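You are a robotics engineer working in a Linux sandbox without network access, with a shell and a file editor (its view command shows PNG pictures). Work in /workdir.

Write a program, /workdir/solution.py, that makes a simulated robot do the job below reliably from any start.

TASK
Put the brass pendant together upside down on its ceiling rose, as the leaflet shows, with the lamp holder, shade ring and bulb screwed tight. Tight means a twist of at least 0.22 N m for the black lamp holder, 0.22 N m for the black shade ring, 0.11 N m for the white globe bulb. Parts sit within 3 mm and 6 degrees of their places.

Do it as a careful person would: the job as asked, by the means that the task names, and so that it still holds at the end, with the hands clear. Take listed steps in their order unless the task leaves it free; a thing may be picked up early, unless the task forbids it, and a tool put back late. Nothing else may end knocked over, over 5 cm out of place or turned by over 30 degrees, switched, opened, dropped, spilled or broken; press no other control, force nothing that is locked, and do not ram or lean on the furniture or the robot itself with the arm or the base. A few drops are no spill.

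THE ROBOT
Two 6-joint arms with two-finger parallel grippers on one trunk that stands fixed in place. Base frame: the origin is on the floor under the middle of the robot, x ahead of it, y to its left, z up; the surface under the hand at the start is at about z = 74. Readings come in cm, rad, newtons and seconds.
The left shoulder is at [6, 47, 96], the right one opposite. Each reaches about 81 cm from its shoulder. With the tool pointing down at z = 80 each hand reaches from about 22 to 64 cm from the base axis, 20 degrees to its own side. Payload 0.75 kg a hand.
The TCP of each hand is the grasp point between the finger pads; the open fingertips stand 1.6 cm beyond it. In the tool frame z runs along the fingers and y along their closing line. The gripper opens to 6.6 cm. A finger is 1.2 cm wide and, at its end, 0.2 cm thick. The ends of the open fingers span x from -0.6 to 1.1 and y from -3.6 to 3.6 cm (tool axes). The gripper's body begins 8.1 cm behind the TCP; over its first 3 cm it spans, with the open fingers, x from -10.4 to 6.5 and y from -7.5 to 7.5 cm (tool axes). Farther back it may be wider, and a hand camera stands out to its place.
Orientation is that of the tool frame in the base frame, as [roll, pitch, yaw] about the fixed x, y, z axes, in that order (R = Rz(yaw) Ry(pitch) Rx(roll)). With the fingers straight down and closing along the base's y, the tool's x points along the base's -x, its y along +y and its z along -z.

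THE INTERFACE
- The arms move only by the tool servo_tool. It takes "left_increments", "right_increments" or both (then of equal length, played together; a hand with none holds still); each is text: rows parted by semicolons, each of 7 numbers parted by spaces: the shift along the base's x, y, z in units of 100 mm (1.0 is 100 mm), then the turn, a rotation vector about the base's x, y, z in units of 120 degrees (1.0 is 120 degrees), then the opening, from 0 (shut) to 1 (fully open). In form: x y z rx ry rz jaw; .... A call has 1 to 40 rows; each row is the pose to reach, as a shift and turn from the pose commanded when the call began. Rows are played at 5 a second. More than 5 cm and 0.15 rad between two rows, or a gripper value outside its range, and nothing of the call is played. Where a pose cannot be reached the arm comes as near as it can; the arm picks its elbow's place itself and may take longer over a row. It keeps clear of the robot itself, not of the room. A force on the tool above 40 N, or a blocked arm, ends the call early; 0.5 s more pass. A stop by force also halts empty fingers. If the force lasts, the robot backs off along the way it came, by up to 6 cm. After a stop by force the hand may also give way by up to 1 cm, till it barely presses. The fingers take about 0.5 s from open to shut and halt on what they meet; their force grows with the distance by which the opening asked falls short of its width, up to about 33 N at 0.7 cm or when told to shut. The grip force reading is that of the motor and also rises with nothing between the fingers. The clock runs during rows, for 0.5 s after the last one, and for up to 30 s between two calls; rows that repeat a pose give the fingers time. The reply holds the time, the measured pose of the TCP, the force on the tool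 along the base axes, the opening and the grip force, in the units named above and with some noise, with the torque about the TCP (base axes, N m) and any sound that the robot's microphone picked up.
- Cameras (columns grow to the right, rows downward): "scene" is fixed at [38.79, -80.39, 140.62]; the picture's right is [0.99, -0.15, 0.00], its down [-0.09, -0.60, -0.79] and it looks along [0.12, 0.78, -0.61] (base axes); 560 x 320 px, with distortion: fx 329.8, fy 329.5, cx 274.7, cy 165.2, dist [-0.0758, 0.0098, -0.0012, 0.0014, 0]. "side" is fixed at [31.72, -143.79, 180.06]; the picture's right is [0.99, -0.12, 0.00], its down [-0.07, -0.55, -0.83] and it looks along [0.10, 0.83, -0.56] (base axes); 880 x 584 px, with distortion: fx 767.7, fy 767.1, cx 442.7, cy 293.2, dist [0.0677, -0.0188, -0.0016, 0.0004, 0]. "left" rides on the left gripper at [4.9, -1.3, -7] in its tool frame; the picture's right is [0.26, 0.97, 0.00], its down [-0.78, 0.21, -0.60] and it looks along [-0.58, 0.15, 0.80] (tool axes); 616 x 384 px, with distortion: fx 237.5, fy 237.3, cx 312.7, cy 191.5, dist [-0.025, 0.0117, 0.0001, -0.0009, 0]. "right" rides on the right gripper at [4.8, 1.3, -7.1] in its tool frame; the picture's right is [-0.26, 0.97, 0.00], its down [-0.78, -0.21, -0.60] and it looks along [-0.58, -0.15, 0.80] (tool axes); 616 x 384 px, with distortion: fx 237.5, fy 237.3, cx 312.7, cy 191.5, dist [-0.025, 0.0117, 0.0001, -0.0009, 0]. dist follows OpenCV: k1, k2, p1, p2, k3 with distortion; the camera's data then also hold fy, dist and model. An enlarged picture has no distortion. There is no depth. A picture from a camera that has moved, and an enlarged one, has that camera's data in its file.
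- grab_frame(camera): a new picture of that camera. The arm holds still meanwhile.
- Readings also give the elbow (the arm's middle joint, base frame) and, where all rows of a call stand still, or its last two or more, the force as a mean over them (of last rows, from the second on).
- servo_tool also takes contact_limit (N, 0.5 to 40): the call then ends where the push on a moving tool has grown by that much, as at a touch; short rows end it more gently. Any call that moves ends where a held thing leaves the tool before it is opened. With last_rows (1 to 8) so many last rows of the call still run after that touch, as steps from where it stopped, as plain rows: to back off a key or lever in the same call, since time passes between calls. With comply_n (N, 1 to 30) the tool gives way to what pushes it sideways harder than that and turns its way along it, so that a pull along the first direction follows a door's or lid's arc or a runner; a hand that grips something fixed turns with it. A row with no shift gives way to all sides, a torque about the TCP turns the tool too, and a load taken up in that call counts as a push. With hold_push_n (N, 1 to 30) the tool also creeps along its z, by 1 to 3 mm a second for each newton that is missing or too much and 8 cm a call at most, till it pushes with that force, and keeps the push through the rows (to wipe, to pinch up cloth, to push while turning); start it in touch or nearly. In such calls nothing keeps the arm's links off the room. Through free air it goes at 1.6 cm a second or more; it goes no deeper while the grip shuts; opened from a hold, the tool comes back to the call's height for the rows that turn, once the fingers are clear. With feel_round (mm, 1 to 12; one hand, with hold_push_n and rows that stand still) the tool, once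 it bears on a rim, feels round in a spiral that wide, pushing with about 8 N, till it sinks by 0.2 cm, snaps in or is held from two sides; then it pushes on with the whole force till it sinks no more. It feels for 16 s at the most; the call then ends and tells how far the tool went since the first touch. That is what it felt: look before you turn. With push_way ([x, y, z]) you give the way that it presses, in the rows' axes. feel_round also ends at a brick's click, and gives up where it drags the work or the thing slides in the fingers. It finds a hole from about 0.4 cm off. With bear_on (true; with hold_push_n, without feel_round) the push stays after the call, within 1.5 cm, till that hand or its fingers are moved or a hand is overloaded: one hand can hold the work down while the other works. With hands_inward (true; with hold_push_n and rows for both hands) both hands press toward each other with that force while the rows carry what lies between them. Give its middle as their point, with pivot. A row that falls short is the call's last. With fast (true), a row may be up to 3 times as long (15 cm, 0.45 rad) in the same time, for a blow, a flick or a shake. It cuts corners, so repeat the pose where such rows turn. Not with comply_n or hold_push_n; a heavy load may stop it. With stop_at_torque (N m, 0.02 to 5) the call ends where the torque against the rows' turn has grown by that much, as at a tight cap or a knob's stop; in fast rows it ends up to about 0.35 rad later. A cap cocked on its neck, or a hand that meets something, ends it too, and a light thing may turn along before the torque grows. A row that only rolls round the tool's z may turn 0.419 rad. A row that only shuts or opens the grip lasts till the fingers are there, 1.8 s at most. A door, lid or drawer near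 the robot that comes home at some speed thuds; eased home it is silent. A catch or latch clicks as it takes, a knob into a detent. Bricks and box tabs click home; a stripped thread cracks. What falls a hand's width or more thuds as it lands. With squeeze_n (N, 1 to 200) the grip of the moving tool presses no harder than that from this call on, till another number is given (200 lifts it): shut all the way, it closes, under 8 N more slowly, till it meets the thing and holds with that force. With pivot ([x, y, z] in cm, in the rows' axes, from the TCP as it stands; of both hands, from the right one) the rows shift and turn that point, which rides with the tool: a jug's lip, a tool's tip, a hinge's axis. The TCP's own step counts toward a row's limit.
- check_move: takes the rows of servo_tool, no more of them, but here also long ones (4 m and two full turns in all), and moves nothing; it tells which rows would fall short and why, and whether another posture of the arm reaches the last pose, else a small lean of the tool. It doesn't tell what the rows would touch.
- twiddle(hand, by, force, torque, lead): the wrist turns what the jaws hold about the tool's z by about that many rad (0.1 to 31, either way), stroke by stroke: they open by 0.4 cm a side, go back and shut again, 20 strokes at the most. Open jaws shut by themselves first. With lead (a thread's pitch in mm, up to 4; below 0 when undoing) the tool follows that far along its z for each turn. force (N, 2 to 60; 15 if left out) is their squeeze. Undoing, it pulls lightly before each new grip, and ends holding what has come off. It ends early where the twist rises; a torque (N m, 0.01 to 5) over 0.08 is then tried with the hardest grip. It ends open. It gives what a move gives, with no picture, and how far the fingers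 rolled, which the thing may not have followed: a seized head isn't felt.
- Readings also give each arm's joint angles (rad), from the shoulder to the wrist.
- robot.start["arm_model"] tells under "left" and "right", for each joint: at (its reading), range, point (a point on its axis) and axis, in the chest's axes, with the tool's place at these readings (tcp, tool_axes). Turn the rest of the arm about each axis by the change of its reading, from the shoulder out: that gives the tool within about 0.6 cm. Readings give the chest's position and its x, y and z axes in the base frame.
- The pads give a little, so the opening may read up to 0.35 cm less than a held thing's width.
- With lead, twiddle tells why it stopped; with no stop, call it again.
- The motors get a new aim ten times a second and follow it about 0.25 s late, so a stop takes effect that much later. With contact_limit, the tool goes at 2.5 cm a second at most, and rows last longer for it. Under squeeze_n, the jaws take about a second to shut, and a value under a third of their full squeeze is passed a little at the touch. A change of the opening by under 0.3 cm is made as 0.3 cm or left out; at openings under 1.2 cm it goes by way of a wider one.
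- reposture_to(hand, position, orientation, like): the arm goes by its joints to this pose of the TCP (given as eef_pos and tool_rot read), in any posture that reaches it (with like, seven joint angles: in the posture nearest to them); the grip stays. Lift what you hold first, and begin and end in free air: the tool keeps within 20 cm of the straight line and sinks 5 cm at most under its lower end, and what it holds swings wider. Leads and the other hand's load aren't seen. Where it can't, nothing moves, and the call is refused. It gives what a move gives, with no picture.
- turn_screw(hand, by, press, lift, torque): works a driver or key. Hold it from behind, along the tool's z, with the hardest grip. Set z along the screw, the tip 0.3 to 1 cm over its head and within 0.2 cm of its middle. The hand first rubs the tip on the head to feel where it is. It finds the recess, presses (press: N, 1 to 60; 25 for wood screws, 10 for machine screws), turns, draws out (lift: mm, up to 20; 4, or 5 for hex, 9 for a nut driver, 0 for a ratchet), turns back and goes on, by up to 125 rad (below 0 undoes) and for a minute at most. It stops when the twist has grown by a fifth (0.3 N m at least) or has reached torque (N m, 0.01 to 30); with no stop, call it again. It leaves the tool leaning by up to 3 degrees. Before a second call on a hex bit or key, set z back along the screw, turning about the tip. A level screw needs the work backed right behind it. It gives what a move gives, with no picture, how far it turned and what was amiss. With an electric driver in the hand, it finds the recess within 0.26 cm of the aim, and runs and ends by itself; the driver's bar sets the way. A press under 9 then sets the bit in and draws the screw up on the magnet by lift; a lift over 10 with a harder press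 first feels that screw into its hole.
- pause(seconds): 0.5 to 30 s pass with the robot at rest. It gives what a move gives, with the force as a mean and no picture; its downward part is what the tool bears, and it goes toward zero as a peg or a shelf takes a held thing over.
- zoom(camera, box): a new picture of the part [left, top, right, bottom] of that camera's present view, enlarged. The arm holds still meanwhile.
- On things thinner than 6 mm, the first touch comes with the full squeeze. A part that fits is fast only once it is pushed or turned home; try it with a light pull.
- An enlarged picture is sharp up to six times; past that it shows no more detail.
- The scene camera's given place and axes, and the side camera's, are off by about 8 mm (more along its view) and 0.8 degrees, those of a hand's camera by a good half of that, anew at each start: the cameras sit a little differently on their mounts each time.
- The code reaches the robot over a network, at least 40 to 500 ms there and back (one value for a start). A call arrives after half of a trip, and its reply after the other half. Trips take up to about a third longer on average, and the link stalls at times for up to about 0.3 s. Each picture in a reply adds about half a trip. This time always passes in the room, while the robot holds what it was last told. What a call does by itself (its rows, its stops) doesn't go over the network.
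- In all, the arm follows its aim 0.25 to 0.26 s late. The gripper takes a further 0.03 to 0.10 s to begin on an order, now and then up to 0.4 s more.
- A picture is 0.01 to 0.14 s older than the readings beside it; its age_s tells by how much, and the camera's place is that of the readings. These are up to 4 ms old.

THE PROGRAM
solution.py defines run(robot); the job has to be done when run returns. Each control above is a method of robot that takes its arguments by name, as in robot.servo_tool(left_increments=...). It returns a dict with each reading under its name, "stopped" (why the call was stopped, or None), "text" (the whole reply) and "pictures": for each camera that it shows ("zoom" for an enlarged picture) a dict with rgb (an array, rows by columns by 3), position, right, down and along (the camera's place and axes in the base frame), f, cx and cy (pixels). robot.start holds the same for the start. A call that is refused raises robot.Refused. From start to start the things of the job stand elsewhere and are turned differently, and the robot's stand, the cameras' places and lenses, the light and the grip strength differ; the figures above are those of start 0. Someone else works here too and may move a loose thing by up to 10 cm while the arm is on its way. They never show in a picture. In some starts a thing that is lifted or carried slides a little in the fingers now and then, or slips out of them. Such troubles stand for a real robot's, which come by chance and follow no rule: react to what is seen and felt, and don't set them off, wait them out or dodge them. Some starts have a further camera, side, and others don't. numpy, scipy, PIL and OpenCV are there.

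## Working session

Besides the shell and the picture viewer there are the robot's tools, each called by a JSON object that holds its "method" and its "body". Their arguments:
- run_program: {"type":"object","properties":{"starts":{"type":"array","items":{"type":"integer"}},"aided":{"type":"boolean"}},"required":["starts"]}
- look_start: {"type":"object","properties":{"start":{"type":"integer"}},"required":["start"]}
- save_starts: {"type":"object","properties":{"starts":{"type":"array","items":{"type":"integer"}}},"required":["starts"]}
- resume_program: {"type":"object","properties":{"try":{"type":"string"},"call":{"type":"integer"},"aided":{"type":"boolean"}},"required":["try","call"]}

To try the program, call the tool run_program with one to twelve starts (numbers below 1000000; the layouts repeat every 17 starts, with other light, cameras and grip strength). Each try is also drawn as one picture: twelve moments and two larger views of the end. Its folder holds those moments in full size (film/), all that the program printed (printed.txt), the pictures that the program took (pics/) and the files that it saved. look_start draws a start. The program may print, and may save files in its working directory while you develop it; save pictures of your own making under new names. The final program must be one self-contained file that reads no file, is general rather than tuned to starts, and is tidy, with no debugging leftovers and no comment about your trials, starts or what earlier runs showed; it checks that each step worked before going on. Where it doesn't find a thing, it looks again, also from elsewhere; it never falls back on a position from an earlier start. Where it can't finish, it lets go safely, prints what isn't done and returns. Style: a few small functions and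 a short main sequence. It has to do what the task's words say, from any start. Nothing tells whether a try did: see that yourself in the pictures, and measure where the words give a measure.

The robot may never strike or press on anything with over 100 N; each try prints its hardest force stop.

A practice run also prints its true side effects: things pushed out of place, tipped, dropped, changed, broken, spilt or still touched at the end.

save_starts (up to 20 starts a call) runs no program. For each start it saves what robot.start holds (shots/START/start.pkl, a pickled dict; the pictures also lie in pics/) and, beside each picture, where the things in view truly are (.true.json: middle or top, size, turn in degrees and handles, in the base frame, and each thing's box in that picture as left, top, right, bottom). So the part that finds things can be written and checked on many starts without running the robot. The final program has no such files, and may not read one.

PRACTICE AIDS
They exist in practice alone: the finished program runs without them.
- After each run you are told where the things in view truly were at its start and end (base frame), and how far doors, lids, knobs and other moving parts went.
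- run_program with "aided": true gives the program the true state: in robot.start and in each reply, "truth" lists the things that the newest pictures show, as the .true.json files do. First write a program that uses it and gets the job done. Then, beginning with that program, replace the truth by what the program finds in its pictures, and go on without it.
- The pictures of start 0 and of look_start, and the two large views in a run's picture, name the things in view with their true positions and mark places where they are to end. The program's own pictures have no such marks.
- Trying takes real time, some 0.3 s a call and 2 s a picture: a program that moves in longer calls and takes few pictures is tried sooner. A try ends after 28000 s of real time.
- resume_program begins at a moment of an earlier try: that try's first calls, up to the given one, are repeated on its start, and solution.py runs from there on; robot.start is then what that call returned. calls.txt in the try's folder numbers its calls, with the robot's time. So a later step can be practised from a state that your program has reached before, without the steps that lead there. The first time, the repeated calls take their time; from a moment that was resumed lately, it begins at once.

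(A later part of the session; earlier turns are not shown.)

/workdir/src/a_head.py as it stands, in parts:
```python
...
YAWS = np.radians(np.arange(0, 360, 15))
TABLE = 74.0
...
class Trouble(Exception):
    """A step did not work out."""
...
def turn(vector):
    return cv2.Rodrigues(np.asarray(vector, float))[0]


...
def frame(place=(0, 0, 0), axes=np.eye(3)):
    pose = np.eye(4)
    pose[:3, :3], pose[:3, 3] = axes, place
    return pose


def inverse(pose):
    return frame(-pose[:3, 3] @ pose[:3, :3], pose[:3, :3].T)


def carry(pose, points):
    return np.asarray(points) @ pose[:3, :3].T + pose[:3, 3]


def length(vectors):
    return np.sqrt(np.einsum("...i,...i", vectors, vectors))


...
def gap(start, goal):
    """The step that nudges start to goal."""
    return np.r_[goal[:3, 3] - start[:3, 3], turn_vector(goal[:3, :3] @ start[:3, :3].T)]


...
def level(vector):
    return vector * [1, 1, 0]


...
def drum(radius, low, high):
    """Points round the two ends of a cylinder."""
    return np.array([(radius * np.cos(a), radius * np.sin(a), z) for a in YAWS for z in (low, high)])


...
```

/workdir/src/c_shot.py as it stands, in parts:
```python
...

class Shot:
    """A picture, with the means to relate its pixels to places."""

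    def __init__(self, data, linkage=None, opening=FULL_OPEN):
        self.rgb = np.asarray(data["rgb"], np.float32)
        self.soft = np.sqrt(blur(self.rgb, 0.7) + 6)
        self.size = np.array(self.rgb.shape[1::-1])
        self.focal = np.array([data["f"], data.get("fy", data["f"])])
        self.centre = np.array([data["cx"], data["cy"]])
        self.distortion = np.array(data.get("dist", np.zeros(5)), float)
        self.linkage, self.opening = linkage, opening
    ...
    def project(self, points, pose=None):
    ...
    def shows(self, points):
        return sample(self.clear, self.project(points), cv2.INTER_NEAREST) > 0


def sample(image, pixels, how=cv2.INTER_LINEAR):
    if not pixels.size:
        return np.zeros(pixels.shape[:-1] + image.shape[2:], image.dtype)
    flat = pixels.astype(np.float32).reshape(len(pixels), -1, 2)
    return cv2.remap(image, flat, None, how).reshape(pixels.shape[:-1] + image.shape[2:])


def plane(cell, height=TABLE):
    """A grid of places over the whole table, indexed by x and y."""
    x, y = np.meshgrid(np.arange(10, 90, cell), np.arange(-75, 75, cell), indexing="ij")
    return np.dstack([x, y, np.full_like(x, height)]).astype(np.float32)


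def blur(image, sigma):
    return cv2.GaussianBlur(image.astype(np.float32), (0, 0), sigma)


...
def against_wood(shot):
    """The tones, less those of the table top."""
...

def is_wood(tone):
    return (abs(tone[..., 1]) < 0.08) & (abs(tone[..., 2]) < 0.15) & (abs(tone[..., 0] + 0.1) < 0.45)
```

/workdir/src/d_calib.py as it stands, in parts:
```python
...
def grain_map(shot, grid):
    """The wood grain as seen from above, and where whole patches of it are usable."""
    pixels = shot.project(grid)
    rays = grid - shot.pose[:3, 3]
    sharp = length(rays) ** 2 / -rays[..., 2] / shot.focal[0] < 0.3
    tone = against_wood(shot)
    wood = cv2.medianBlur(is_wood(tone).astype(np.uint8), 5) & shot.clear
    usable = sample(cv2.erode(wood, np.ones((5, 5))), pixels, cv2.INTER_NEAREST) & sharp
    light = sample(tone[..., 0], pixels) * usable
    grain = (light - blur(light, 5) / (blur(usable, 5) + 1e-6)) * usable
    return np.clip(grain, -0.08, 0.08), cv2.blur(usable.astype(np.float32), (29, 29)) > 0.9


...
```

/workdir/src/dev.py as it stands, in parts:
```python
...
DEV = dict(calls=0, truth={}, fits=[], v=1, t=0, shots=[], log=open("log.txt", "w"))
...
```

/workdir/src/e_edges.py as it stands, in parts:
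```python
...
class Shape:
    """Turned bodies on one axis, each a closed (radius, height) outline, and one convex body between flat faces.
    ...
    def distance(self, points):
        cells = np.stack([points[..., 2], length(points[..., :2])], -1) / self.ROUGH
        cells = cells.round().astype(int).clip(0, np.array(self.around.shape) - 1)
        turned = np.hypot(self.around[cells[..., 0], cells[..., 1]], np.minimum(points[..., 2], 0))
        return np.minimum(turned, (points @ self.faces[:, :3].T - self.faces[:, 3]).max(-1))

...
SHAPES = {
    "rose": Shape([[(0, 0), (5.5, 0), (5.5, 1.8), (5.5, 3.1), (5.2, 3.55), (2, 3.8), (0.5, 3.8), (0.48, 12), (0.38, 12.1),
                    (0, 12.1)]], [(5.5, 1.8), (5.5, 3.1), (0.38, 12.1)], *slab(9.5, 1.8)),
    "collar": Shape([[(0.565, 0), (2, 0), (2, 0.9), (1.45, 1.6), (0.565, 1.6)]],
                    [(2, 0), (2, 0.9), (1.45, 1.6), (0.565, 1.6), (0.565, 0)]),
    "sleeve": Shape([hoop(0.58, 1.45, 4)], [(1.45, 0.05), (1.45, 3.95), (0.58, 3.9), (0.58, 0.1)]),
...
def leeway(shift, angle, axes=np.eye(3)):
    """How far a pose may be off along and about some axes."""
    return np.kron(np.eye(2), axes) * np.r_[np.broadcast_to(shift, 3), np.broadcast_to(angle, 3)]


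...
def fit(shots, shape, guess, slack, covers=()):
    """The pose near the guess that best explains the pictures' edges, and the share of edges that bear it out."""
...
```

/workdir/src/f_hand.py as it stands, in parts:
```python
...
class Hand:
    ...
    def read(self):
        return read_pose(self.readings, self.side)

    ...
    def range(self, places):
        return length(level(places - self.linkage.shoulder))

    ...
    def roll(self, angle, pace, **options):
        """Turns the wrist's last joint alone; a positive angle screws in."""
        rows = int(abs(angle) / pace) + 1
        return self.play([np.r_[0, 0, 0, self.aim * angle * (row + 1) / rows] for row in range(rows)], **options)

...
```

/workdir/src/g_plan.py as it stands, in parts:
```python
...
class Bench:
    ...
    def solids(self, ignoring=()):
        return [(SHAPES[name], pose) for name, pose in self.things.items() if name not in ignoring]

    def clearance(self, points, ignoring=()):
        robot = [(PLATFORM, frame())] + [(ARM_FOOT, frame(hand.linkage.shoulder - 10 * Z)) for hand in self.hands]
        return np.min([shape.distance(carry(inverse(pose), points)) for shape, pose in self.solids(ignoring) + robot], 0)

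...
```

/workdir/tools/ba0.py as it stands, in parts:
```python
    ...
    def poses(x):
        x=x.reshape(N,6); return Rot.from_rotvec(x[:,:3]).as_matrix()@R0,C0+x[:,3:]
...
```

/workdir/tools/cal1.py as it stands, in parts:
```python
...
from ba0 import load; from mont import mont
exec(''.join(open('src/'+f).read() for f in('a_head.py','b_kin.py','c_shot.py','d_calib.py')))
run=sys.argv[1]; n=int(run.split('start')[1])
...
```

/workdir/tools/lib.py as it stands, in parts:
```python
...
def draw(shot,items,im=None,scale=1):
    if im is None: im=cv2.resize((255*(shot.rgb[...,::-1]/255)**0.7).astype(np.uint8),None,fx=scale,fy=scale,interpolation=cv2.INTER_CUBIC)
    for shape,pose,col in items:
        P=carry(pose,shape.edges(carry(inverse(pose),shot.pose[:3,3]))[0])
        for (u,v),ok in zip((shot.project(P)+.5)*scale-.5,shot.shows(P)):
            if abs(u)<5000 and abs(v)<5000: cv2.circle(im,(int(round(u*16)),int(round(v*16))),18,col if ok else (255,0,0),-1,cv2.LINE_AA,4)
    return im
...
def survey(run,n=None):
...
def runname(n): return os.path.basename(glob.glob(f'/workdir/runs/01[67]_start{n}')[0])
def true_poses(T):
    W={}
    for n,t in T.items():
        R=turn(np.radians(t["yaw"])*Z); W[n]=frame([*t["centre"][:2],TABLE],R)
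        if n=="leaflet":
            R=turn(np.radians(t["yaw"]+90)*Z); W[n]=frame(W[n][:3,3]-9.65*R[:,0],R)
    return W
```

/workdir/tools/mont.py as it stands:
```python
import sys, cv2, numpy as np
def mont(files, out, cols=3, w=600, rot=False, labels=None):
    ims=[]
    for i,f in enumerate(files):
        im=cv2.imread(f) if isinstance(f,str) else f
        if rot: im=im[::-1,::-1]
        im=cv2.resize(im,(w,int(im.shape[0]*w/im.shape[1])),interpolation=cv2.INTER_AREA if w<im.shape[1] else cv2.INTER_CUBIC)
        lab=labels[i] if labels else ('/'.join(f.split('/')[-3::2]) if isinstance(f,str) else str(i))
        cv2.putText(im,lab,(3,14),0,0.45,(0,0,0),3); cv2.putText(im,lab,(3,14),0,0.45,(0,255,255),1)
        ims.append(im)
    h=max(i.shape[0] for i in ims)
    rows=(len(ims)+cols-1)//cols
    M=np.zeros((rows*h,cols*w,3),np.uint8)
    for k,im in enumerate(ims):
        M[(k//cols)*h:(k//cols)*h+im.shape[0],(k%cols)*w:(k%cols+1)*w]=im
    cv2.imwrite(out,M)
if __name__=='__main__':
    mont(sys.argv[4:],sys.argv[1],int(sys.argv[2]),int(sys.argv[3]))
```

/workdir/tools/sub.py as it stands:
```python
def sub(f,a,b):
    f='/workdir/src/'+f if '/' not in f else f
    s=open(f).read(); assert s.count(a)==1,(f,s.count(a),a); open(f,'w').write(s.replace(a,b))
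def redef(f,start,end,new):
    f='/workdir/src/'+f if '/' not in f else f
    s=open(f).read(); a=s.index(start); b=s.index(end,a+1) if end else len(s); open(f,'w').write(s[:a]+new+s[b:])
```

View /workdir/tmp/m.png

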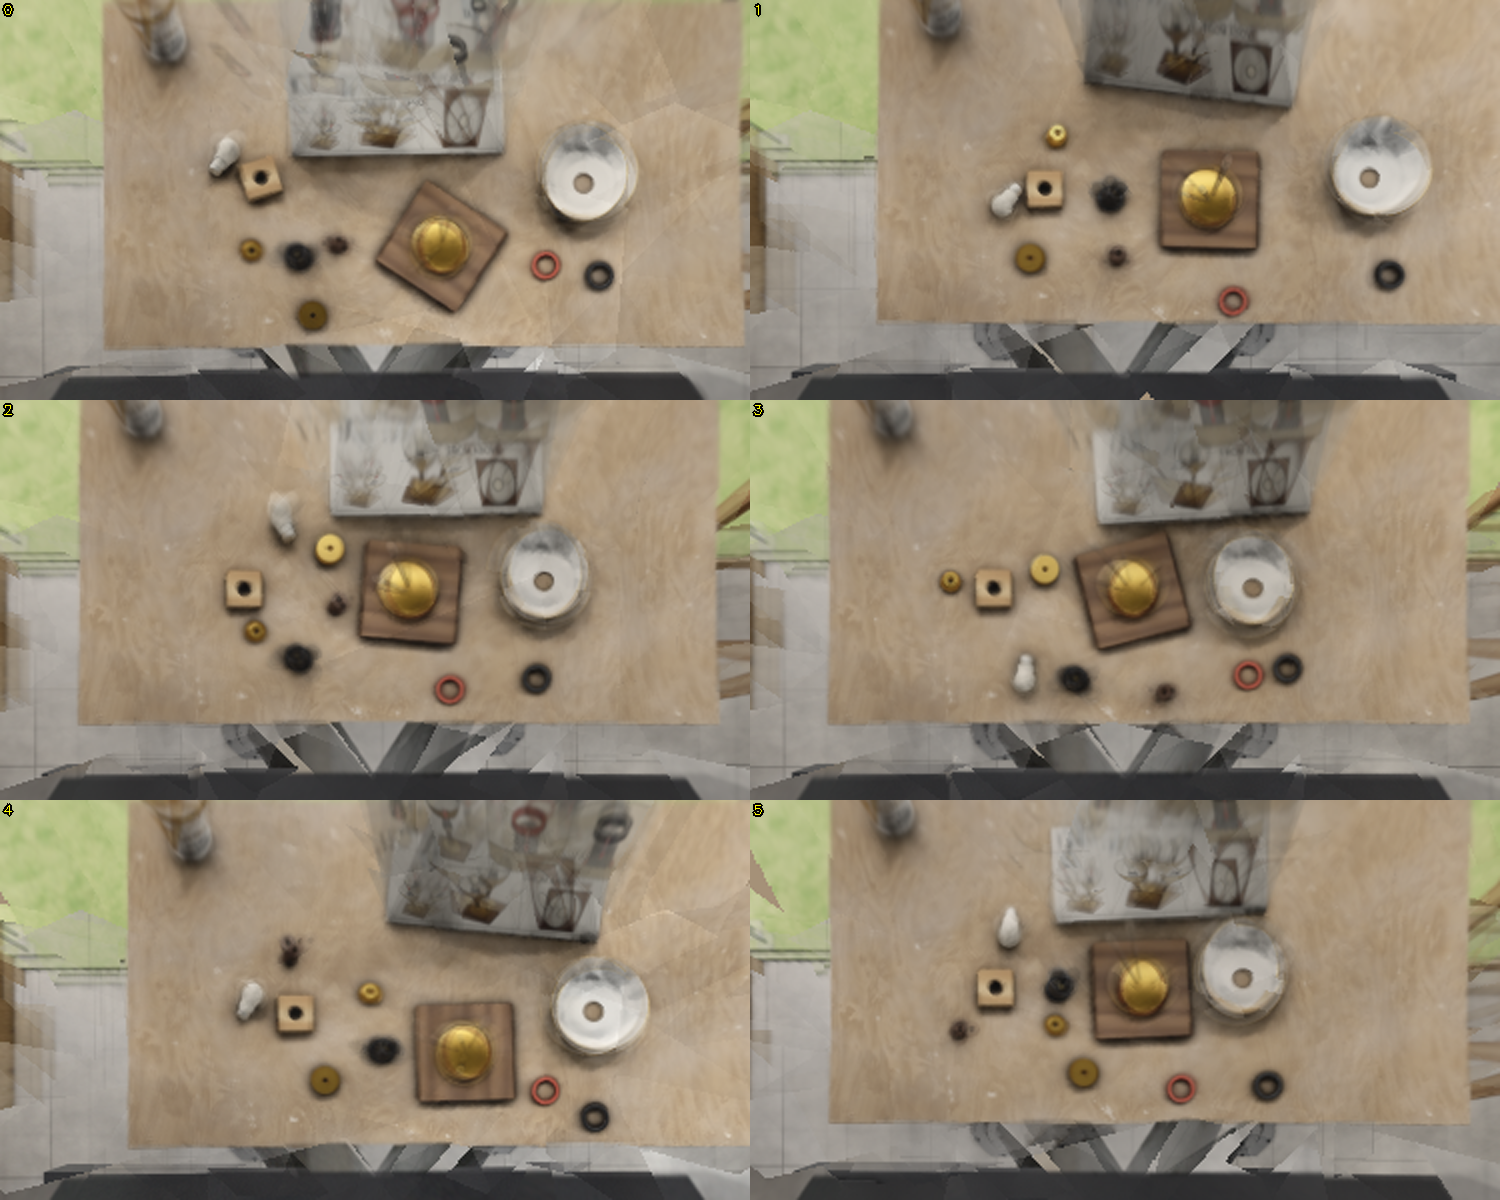

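```bash
cd /workdir && cat > src/h_find.py <<'E'
# ---------------------------------------------------------------- finding the things on the table

MAP_CELL = 0.4
# Each thing's colour, and the tilts in degrees at which it can rest, the usual one first.
LOOKS = {
    "rose": ("walnut", [0]), "shade": ("white", [0]), "block": ("pine", [0]), "washer": ("red", [0, 90]),
    "holder": ("black", [0, 99, 180]), "ring": ("black", [0, 90]), "boss": ("brass", [0, 90, 180]),
    "collar": ("brass", [0, 90, 180]), "sleeve": ("walnut", [0, 90]), "bulb": ("white", [78]),
}
LEAFLET_FOOT = Shape(faces=[(*-X, 0), (*X, 3), (*Y, 21), (*-Y, 21)])


class TopView:
    """What some pictures show on a level plane at a height over the table."""

    def __init__(self, shots, height):
        grid = plane(MAP_CELL, TABLE + height)
        self.tones = np.array([sample(against_wood(shot), shot.project(grid)) for shot in shots])
        rays = [grid - np.float32(shot.pose[:3, 3]) for shot in shots]
        weights = np.array([(ray[..., 2] / length(ray) ** 2) ** 2 * shot.shows(grid) for ray, shot in zip(rays, shots)])
        self.weights = weights / (weights.sum(0) + 1e-12)

    def share(self, colour):
        return (has_colour(self.tones, colour) * self.weights).sum(0)


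def table_top(view):
    """The cells of bare wood, and those of the whole top."""
    wood = cv2.medianBlur(np.uint8(view.share("wood") > 0.4), 7)
    joined = cv2.morphologyEx(wood, cv2.MORPH_OPEN, np.ones((9, 9)))
    patches = [outline for outline in cv2.findContours(joined, cv2.RETR_EXTERNAL, cv2.CHAIN_APPROX_SIMPLE)[0]
               if cv2.contourArea(outline) * MAP_CELL ** 2 > 500]
    if not patches:
        raise Trouble("the table does not show")
    return wood, cv2.fillConvexPoly(np.zeros_like(wood), cv2.convexHull(np.vstack(patches)), 1)


def resting(shape, lean, yaw):
    """The pose of a shape that rests at a tilt on the level z = 0, its middle over the origin."""
    axes = turn(yaw * Z) @ turn(lean * Y)
    lowest = (np.vstack(shape.bodies) @ (-abs(np.sin(lean)), np.cos(lean))).min()
    return frame(-level(axes[:, 2]) * shape.height / 2 - lowest * Z, axes)


def blotches(share, shape, poses, count):
    """The places where a map of one colour best shows the footprint of a shape in one of some poses, with their scores."""
    half = int((np.max(np.r_[shape.radius, shape.height / 2, 1.5 * shape.faces[:, 3]]) + 2.5) / MAP_CELL)
    cells = np.stack(np.mgrid[-half:half + 1, -half:half + 1, 0:12], -1) * MAP_CELL
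    scores = []
    for pose in poses:
        away = shape.distance(carry(inverse(pose), cells)).min(-1)
        inside, around = (cv2.filter2D(share, -1, np.float32(zone / zone.sum()), borderType=cv2.BORDER_CONSTANT)
                          for zone in (away < 0.05, abs(away - 1.1) < 0.5))
        scores.append(inside * (1 - around))
    which, scores = np.argmax(scores, 0), np.max(scores, 0)
    places = plane(MAP_CELL)
    for _ in range(count):
        cell = np.unravel_index(scores.argmax(), scores.shape)
        yield scores[cell], frame(places[cell]) @ poses[which[cell]]
        scores[length(places - places[cell]) < 3] = 0


def borne_out(shots, shape, guess, covers):
    """Fits a shape that lies on the table to the pictures that show it best."""
    outline = carry(guess, drum(shape.radius, 0, min(shape.height, 5)))
    shots = sorted(shots, key=lambda shot: -shot.shows(outline).mean() ** 3 / length(shot.pose[:3, 3] - guess[:3, 3]))
    return fit(shots[:4], shape, guess, leeway([0.3, 0.3, 0.03], [1e-4, 1e-4, 0.1]), covers)


def find(shots, share, name, covers):
    """The likeliest pose of a thing on the table, and how sure that is."""
    shape, found = SHAPES[name], [(0, None)]
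    for rank, lean in enumerate(np.radians(LOOKS[name][1])):
        yaws = YAWS if np.sin(lean) > 0.1 else YAWS[:12] / 2 if len(shape.lines) else [0]
        for score, guess in blotches(share, shape, [resting(shape, lean, yaw) for yaw in yaws], 3):
            if score > max(0.2, *(sure for sure, _ in found)):
                pose, agreement = borne_out(shots, shape, guess, covers)
                found.append((np.sqrt(score) * agreement * (0.92 if rank else 1), pose))
                CANDS.append((name, round(np.degrees(lean)), score, agreement, pose))  #DEV
    return max(found, key=lambda option: option[0])


def find_things(shots, names, things):
    """Adds the poses of those named things that show; gives the room round each cell of the table."""
    view, grid = TopView(shots, 1.4), plane(MAP_CELL, TABLE + 0.5)
    wood, top = table_top(view)
    turns = [frame(axes=turn(yaw * Z)) for yaw in np.radians(np.arange(-30, 31, 1.5))]
    score, pose = next(blotches(view.share("white") * top, LEAFLET_FOOT, turns, 1))
    CANDS.append(('leaflet', 0, score, 1, pose))  #DEV
    if score > 0.25:
        things["leaflet"] = pose @ frame(-0.7 * X)

    def away():
        return np.min([SHAPES[name].distance(carry(inverse(pose), grid + height * Z))
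                       for name, pose in things.items() for height in (0, 1.5, 3)] + [99 + 0 * grid[..., 0]], 0)

    for name in names:
        share = view.share(LOOKS[name][0]) * top * (away() > 0.3)
        sure, pose = find(shots, share, name, [(SHAPES[other], pose) for other, pose in things.items()])
        if sure > 0.3:
            things[name] = pose
    return cv2.distanceTransform(top & (wood | (away() < 3.5)), cv2.DIST_L2, 5) * MAP_CELL


E
python3 - <<'E'
exec(open('/workdir/tools/sub.py').read())
redef('c_shot.py','def is_wood',None,'''def has_colour(tone, colour):
    low, high = np.float32(COLOURS[colour])
    return ((low < tone) & (tone < high)).all(-1)


''')
sub('c_shot.py','''

class Shot:''','''
# Least and greatest brightness, redness and yellowness, against the table's wood.
COLOURS = {
    "wood": [(-0.55, -0.08, -0.15), (0.35, 0.08, 0.15)], "pine": [(-0.15, 0.02, 0.07), (9, 0.15, 0.28)],
    "walnut": [(-9, 0.07, -9), (-0.2, 0.4, 0.28)], "brass": [(-9, -0.2, 0.3), (9, 0.45, 9)],
    "black": [(-9, -9, -9), (-0.8, 0.03, 0.1)], "white": [(-1.2, -0.3, -9), (9, -0.07, -0.08)],
    "red": [(-9, 0.4, -9), (9, 9, 0.3)],
}


class Shot:''')
sub('d_calib.py','is_wood(tone).astype(np.uint8)','np.uint8(has_colour(tone, "wood"))')
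E
cat > tools/findtest.py <<'E'
exec(open('/workdir/tools/lib.py').read())
ims=[]
for n in eval(sys.argv[1]):
    d,K,S=survey(runname(n)); W=true_poses(d['truth']); CANDS=[]; t=time.time()
    things={}; room=find_things(S,list(LOOKS),things); out=[]
    for k in ['leaflet']+list(LOOKS):
        c=[c for c in CANDS if c[0]==k]
        if k not in things: out.append('%s MISSING %s'%(k,[(x[1],round(float(x[2]),2),round(x[3],2)) for x in c])); continue
        if k=='leaflet':
            out.append('leaf %.2f %s'%(c[0][2],gap(W[k],things[k])[[0,1,5]] if k in W else things[k][:2,3])); continue
        b=next(x for x in c if x[4] is things[k]); o=max([np.sqrt(x[2])*x[3] for x in c if x is not b],default=0)
        e=length(carry(things[k],SHAPES[k].height/2*Z)-d['truth'][k]['centre'])
        out.append('%s%s %d,%d/%d%s'%(k[:3],'!%d'%b[1] if b[1] not in(0,78) else '',100*b[2],100*b[3],100*o,' E%.1f'%e if e>.35 else ''))
    print(n,' '.join(out),'%.0fs'%(time.time()-t),flush=True)
    ims.append(cv2.cvtColor((room*12+40*(room>0)).clip(0,255).astype(np.uint8)[::-1,::-1].copy(),cv2.COLOR_GRAY2BGR))
    pickle.dump((things,room),open(f'/workdir/tmp/found{n}.pkl','wb'))
mont(ims,'/workdir/tmp/m.png',4,375)
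E
python3 tools/findtest.py "range(17,34)"
```

```text
17 leaf 0.56 [-1.98  0.11  0.01] ros 58,76/0 sha 69,80/0 blo 57,87/0 was 67,83/0 hol 76,81/45 rin 81,76/0 bos 96,77/52 col 77,76/51 sle 75,86/0 bul 83,87/0 16s
18 leaf 0.52 [-1.65 -0.25  0.01] ros 56,79/0 sha 59,81/0 blo 61,82/0 E0.4 was 67,89/0 hol 73,82/44 E0.4 rin 75,75/0 bos 95,79/48 E0.4 col 76,76/47 sle 70,88/0 bul 83,88/0 E0.4 15s
19 leaf 0.61 [-2.05 -0.1   0.02] ros 62,78/0 sha 56,79/0 blo 44,87/0 was 70,89/0 hol 76,77/42 rin 80,76/0 bos 77,87/42 col 74,76/47 sle 67,92/0 bul 85,83/0 17s
20 leaf 0.56 [-1.85 -0.   -0.02] ros 63,81/0 sha 58,84/0 blo 56,77/0 was 76,85/0 hol 73,72/38 rin 85,78/0 bos 96,77/50 col 78,70/51 sle 80,81/0 bul 84,85/0 16s
21 leaf 0.58 [-2.12 -0.2   0.02] ros 63,81/0 sha 51,80/0 blo 58,89/0 was 62,83/0 hol 72,80/37 rin 76,72/34 bos 96,82/47 col 67,82/52 sle 75,90/0 bul 85,91/0 19s
22 leaf 0.56 [-1.66  0.03  0.  ] ros 61,76/0 sha 72,81/0 blo 58,90/0 was 66,84/0 hol 75,84/42 rin 80,75/0 bos 94,79/52 col 70,76/49 sle 67,88/0 bul 79,82/0 15s
23 leaf 0.55 [-1.57  0.18 -0.01] ros 55,78/0 sha 64,82/0 blo 60,81/0 was 64,84/0 hol 65,71/38 rin 77,74/43 bos 95,80/48 col 79,70/49 sle 78,84/0 bul 88,82/0 17s
24 leaf 0.59 [-1.95 -0.45  0.01] ros 58,77/0 sha 67,79/0 blo 58,84/0 was 64,86/0 hol 75,82/40 rin 81,77/0 bos 74,89/0 col 77,78/42 sle 69,89/0 bul 77,81/47 16s
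25 leaf 0.49 [22.95 -1.29 -0.07] ros 60,81/0 sha 73,86/0 blo 65,80/0 was 66,88/0 hol 78,76/38 rin 73,76/30 bos 88,71/46 col 77,72/50 sle 75,82/0 bul 73,88/0 18s
26 leaf 0.55 [-1.65  0.15 -0.01] ros 59,77/0 sha 71,83/0 blo 58,90/0 was 65,85/0 hol 64,77/38 rin 74,73/54 bos 87,88/47 col 76,72/57 sle 70,87/0 bul 84,88/0 17s
27 leaf 0.56 [-1.87  0.02  0.01] ros 60,76/0 sha 69,84/0 blo 59,73/0 was 66,83/0 hol 75,75/37 rin 79,78/0 bos 78,78/41 col 78,71/47 sle 82,84/0 bul 85,86/0 16s
28 leaf 0.56 [-1.58  0.11  0.01] ros 60,79/0 sha 68,83/0 blo 57,87/0 was 68,83/0 hol 71,75/42 rin 73,81/43 bos 96,75/54 col 78,78/49 sle 69,88/0 bul 90,84/0 17s
29 leaf 0.50 [-1.66 -0.25  0.03] ros 62,80/0 sha 67,83/0 blo 59,89/0 was 76,84/0 hol 76,82/48 rin 68,75/46 bos 89,84/51 col 77,74/56 sle 76,83/0 bul 71,54/32 E62.9 18s
30 leaf 0.54 [-1.2   0.25  0.03] ros 60,80/0 sha 61,81/0 blo 59,87/0 was 77,87/0 hol 72,77/38 rin 76,77/0 E0.4 bos 97,81/56 col 71,79/43 sle 66,92/0 bul 85,90/0 15s
31 leaf 0.57 [-1.36  0.08  0.03] ros 63,77/0 sha 66,86/0 blo 61,79/0 was 64,84/0 hol 74,75/40 rin 80,78/0 bos 87,84/40 col 73,71/44 sle 70,90/0 bul 85,85/0 16s
32 leaf 0.53 [22.41 -7.1   0.03] ros 63,79/0 sha 73,84/0 blo 56,80/0 was 74,81/0 hol 74,73/40 rin 78,76/0 bos 96,76/51 col 51,69/42 sle 75,78/32 bul 86,89/0 18s
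33 leaf 0.53 [-1.56 -0.65  0.03] ros 60,75/0 sha 67,85/0 blo 57,86/0 was 68,84/0 hol 70,79/38 rin 76,74/0 bos 96,80/52 col 73,72/41 sle 78,90/0 bul 84,83/0 16s
```

View /workdir/tmp/m.png

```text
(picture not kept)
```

```bash
cd /workdir && python3 - <<'E'
exec(open('/workdir/tools/sub.py').read())
sub('h_find.py','''next(blotches(view.share("white") * top, LEAFLET_FOOT, turns, 1))''','''next(blotches(view.share("white") * top * np.roll(wood, int(3 / MAP_CELL), 0), LEAFLET_FOOT, turns, 1))''')
sub('h_find.py','frame(-0.7 * X)','frame(0.7 * X)')
exec(open('/workdir/tools/lib.py').read())
d,K,S=survey(runname(29)); CANDS=[]; things={}; find_things(S,['bulb'],things)
for c in CANDS: print(c[:4],c[4][:3,3])
c=[c for c in CANDS if c[4][0,3]<30][0]; shape=SHAPES['bulb']; g=c[4]
outline = carry(g, drum(shape.radius, 0, 5))
ss = sorted(S, key=lambda shot: -shot.shows(outline).mean() ** 3 / length(shot.pose[:3, 3] - g[:3, 3]))
mont([draw(s,[(shape,g,(0,255,0))],scale=1) for s in ss[:6]],'tmp/m.png',2,700)
E
```

```text
('leaflet', 0, np.float32(0.25671864), 1) [56.  -0.2 74. ]
('bulb', 78, np.float32(0.79485995), np.float64(0.3692671969264252)) [24.49 15.24 75.24]
('bulb', 78, np.float32(0.71721566), np.float64(0.5474563202154904)) [73.07 43.96 75.24]
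('bulb', 78, np.float32(0.55084693), np.float64(0.2956079816972523)) [62.9  23.06 75.25]
```

View /workdir/tmp/m.png

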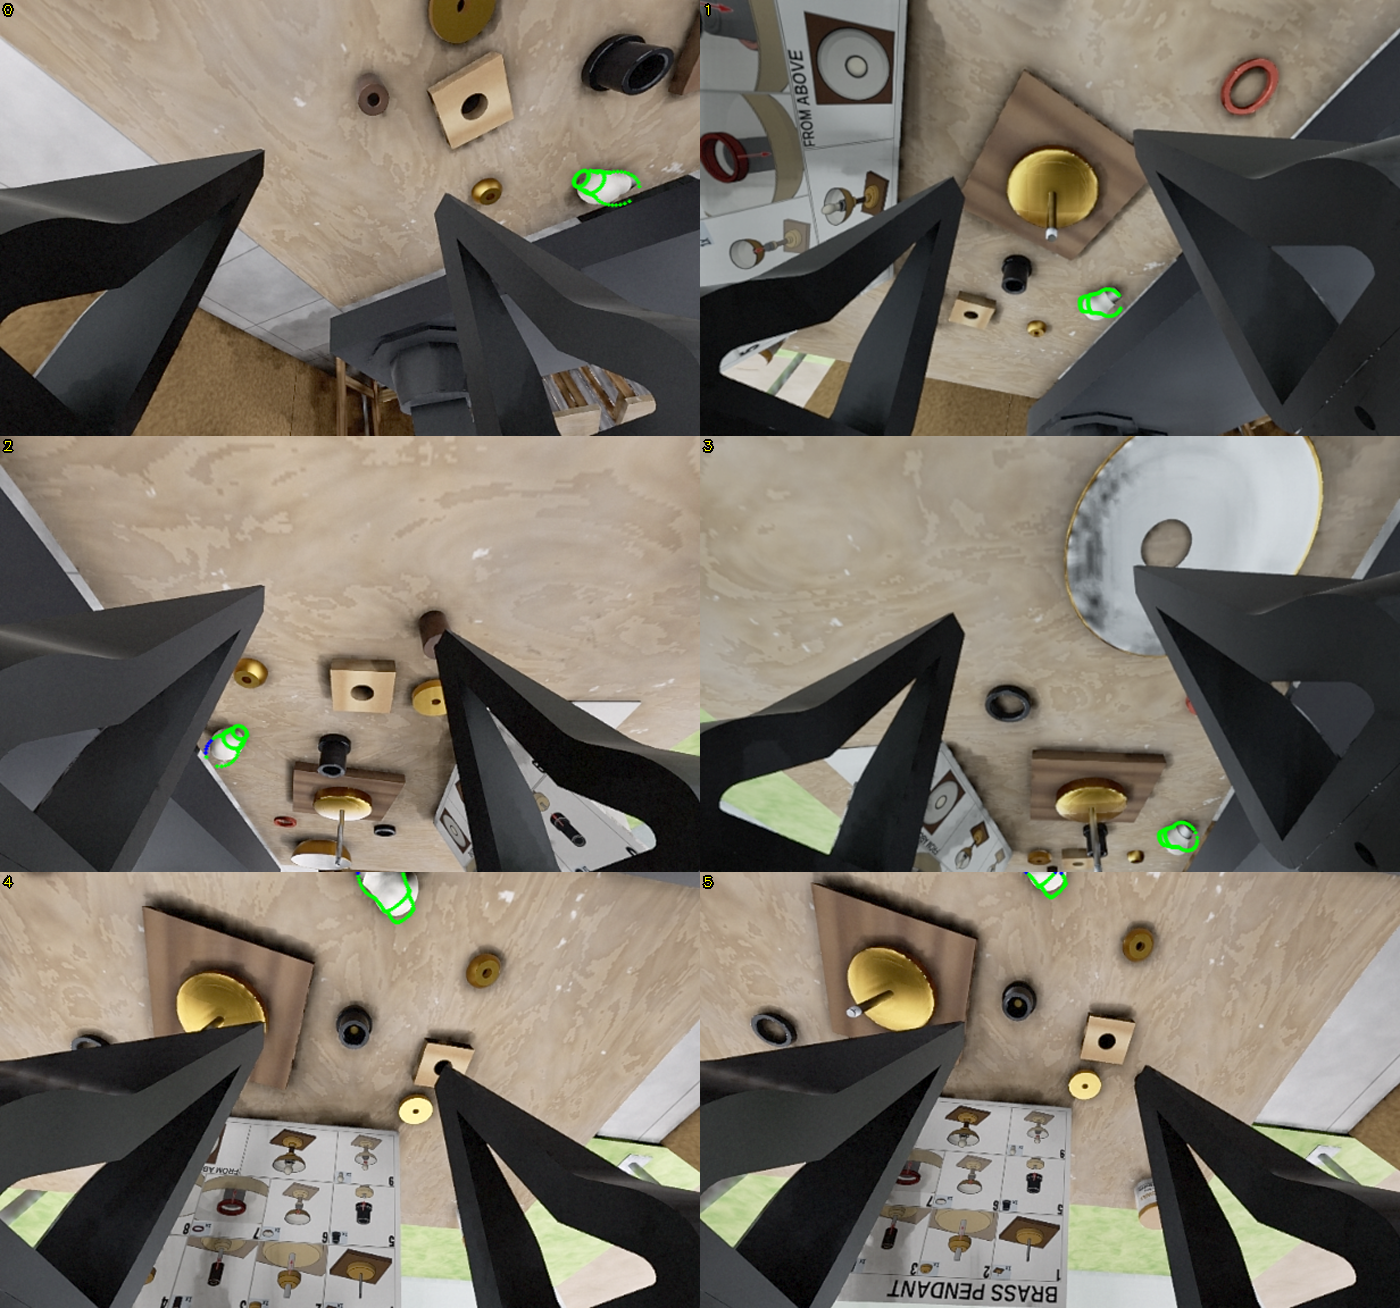

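```bash
cd /workdir && python3 - <<'E'
exec(open('/workdir/tools/sub.py').read())
redef('h_find.py','def blotches',None,'''def blotches(share, shape, poses, allowed):
    """Yields the scores and poses, best first, at which a map of one colour shows the footprint of a shape."""
    half = int((np.max(np.r_[shape.radius, shape.height / 2, 1.5 * shape.faces[:, 3]]) + 2.5) / MAP_CELL)
    cells = np.stack(np.mgrid[-half:half + 1, -half:half + 1, 0:11], -1) * MAP_CELL
    scores = []
    for pose in poses:
        away = shape.distance(carry(inverse(pose), cells)).min(-1)
        inside, around = (cv2.filter2D(share, -1, zone / zone.sum()) for zone in (away < 0.05, abs(away - 1.1) < 0.5))
        scores.append(inside * (1 - around) * allowed)
    which, scores = np.argmax(scores, 0), np.max(scores, 0)
    places = plane(MAP_CELL)
    while scores.max() > 0.25:
        cell = np.unravel_index(scores.argmax(), scores.shape)
        yield scores[cell], frame(places[cell]) @ poses[which[cell]]
        scores[length(places - places[cell]) < 3] = 0


def borne_out(shots, shape, guess, covers, turns=1):
    """Fits a shape, turned about its middle in so many ways, to the pictures that show it best."""
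    outline = carry(guess, drum(shape.radius, 0, shape.height))
    middle = outline.mean(0)
    shots = sorted(shots, key=lambda shot: -shot.shows(outline).mean() ** 3 / length(shot.pose[:3, 3] - middle))
    guesses = [frame(middle, turn(yaw * Z)) @ frame(-middle) @ guess for yaw in YAWS[::len(YAWS) // turns]]
    fits = [fit(shots[:4], shape, pose, leeway([0.3, 0.3, 0.03], [1e-4, 1e-4, 0.1]), covers) for pose in guesses]
    return max(fits, key=lambda found: found[1])


def candidates(shots, share, name, allowed, covers):
    """Yields the poses that a thing may have on the table, each after how sure it is and the thing's name."""
    shape, best = SHAPES[name], 0
    for rank, lean in enumerate(np.radians(LOOKS[name][1])):
        lying = np.sin(lean) > 0.1
        yaws = YAWS if lying else YAWS[:12] / 2 if len(shape.lines) else [0]
        for score, guess in itertools.islice(blotches(share, shape, [resting(shape, lean, yaw) for yaw in yaws], allowed), 3):
            if score > best:
                pose, agreement = borne_out(shots, shape, guess, covers, 1 + lying)
                CANDS.append((name, round(np.degrees(lean)), score, agreement, pose))  #DEV
                if agreement > 0.56:
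                    sure = np.sqrt(score) * agreement * (0.92 if rank else 1)
                    best = max(best, sure)
                    yield sure, name, pose


def find_things(bench, shots):
    """Puts those things that show in some pictures on the bench's list, and maps the room on the table."""
    view = TopView(shots, 1.4)
    wood, top = table_top(view)
    wood_ahead = cv2.blur(np.roll(wood, int(5 / MAP_CELL), 0) * 1.0, (100, 1)) > 0.25
    turns = [frame(0.7 * X, turn(yaw * Z)) for yaw in np.radians(np.arange(-30, 31, 2))]
    for _, pose in itertools.islice(blotches(view.share("white") * top, LEAFLET_FOOT, turns, wood_ahead), 1):
        bench.things["leaflet"] = pose
        CANDS.append(('leaflet', 0, _, 1, pose))  #DEV
    for names in (list(LOOKS)[:3], list(LOOKS)[3:]):
        free = top * (bench.clearance(plane(MAP_CELL, TABLE + 1)) > 0.3)
        options = [option for name in names if name not in bench.things
                   for option in candidates(shots, view.share(LOOKS[name][0]) * free, name, free, bench.solids())]
        for _, name, pose in sorted(options, key=lambda option: -option[0]):
            if name not in bench.things and all(length(middle_of(name, pose) - middle_of(*other)) > 2.5
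                                                for other in bench.things.items()):
                bench.things[name] = pose
    known = np.minimum(bench.clearance(plane(MAP_CELL, TABLE + 1)), bench.clearance(plane(MAP_CELL, TABLE + 4))) < 4
    return cv2.distanceTransform(top & (wood | known), cv2.DIST_L2, 5) * MAP_CELL


def middle_of(name, pose):
    return carry(pose, SHAPES[name].height / 2 * Z)


''')
s=open('tools/findtest.py').read()
s=s.replace("things={}; room=find_things(S,list(LOOKS),things)","B=Bench([]); things=B.things; room=find_things(B,S)")
s=s.replace("o=max([np.sqrt(x[2])*x[3] for x in c if x is not b],default=0)","o=max([x[3] for x in c if x is not b and length(middle_of(k,x[4])-middle_of(k,b[4]))<3],default=0); p=max([x[3] for x in c if length(middle_of(k,x[4])-middle_of(k,b[4]))>3],default=0)")
s=s.replace("%d,%d/%d%s'","%d,%d/%d/%d%s'").replace("100*o,","100*o,100*p,")
open('tools/findtest.py','w').write(s)
E
export OMP_NUM_THREADS=1; (python3 tools/findtest.py "range(17,25)" > tmp/a.txt &  python3 tools/findtest.py "range(25,34)" > tmp/b.txt; wait); cat tmp/a.txt tmp/b.txt
```

```text
17 leaf 0.55 [-1.4   0.27  0.02] ros 58,76/0/0 sha 69,80/0/0 blo 57,87/0/0 was 67,83/0/0 hol 76,81/52/0 rin 81,76/0/0 bos 96,77/53/0 col 77,76/58/35 sle 75,86/0/0 bul 83,89/0/0 18s
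18 leaf 0.50 [-1.05 -0.23  0.02] ros 56,81/0/0 sha 59,81/0/0 blo 61,82/0/0 E0.4 was 67,89/0/0 hol 73,82/51/0 E0.4 rin 75,75/0/0 bos 95,79/49/0 E0.4 col 76,76/53/43 sle 70,88/0/0 bul 83,88/0/0 E0.4 18s
19 leaf 0.61 [-1.46 -0.06  0.  ] ros 62,78/0/0 sha 56,79/0/0 blo 44,87/0/0 was 70,89/0/0 hol 76,77/47/41 rin 80,76/0/0 bos 77,87/48/0 col 74,76/54/0 sle 67,92/0/0 bul 85,83/0/0 17s
20 leaf 0.57 [-1.26 -0.04  0.  ] ros 63,78/0/0 sha 58,84/0/0 blo 56,77/0/0 was 76,85/0/0 hol 73,72/41/0 rin 85,78/0/0 bos 96,77/51/0 col 78,70/58/36 sle 80,81/0/0 bul 84,85/0/0 17s
21 leaf 0.57 [-1.12 -0.28  0.02] ros 63,81/0/0 sha 51,80/0/0 blo 58,89/0/0 was 62,83/0/0 hol 72,80/44/43 rin 76,72/41/37 bos 96,82/48/0 col 67,82/63/0 sle 75,90/0/0 bul 85,91/0/0 20s
22 leaf 0.56 [-1.06 -0.01 -0.02] ros 61,76/0/0 sha 72,81/0/0 blo 58,90/0/0 was 66,84/0/0 hol 75,84/48/0 rin 80,75/0/0 bos 94,79/53/0 col 70,76/59/37 sle 67,88/0/0 bul 79,83/0/0 15s
23 leaf 0.55 [-0.97 -0.27  0.  ] ros 55,78/0/0 sha 64,82/0/0 blo 60,81/0/0 was 64,84/0/0 hol 65,71/42/45 rin 77,74/0/53 bos 95,80/49/0 col 79,70/55/32 sle 78,84/0/0 bul 88,82/0/0 22s
24 leaf 0.58 [-1.35 -0.03  0.02] ros 58,76/0/0 sha 67,79/0/0 blo 58,84/0/0 was 64,86/0/0 hol 75,82/48/0 rin 81,77/0/0 bos 74,89/0/0 col 77,78/48/0 sle 69,89/0/0 bul 77,79/0/0 14s
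25 leaf 0.49 [23.55 -2.93 -0.09] ros 60,81/0/0 sha 73,86/0/0 blo 65,80/0/0 was 66,88/0/0 hol 78,78/43/0 rin 73,76/37/0 bos 88,71/49/35 col 77,72/57/46 sle 75,82/0/0 bul 73,88/0/0 20s
26 leaf 0.55 [-0.65  0.13 -0.02] ros 59,78/0/0 sha 71,83/0/0 blo 58,90/0/0 was 65,85/0/0 hol 64,77/47/0 rin 74,73/37/60 bos 87,88/50/0 col 76,72/65/37 sle 70,87/0/0 bul 84,88/0/0 15s
27 leaf 0.56 [-1.27  0.07  0.  ] ros 59,77/0/0 sha 69,84/0/0 blo 59,73/0/0 was 66,83/0/0 hol 75,75/45/0 rin 79,78/0/0 bos 78,78/46/0 col 78,71/53/33 sle 82,84/0/0 bul 85,88/0/0 15s
28 leaf 0.56 [-0.99 -0.34  0.02] ros 60,79/0/0 sha 68,83/0/0 blo 57,87/0/0 was 68,83/0/0 hol 71,75/49/0 rin 73,81/0/50 bos 96,75/54/0 col 78,78/55/38 sle 69,88/0/0 bul 90,84/0/0 17s
29 leaf 0.51 [-0.66 -0.59  0.02] ros 62,81/0/0 sha 67,83/0/0 blo 59,89/0/0 was 76,84/0/0 hol 76,82/49/0 rin 68,75/0/54 bos 89,84/54/0 col 77,74/64/0 sle 76,83/0/0 bul 79,66/0/54 18s
30 leaf 0.54 [-0.6  -0.21  0.03] ros 60,80/0/0 sha 61,81/0/0 blo 59,87/0/0 was 77,87/0/0 hol 72,77/46/0 rin 76,77/0/34 E0.4 bos 97,81/56/0 col 71,79/51/36 sle 66,92/0/0 bul 85,89/0/0 17s
31 leaf 0.56 [-0.77 -0.01  0.02] ros 63,78/0/0 sha 66,86/0/0 blo 61,79/0/0 was 64,84/0/0 hol 74,75/46/0 rin 80,78/0/0 bos 87,84/43/0 col 73,71/52/38 sle 70,90/0/0 bul 85,85/0/0 18s
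32 leaf 0.52 [-0.59 -0.34  0.02] ros 63,80/0/0 sha 73,84/0/0 blo 56,80/0/0 was 74,81/0/0 hol 74,70/46/45 rin 78,76/0/0 bos 96,76/52/0 col 51,69/58/33 sle 75,74/39/0 bul 86,87/0/0 21s
33 leaf 0.51 [-1.76 11.41  0.02] ros 60,77/0/0 sha 67,85/0/0 blo 57,86/0/0 was 68,84/0/0 hol 70,79/48/0 rin 76,74/0/0 bos 96,80/52/0 col 73,72/48/37 sle 78,90/0/0 bulb MISSING [(78, 0.67, np.float64(0.56)), (78, 0.65, np.float64(0.25)), (78, 0.63, np.float64(0.25))] 20s
```

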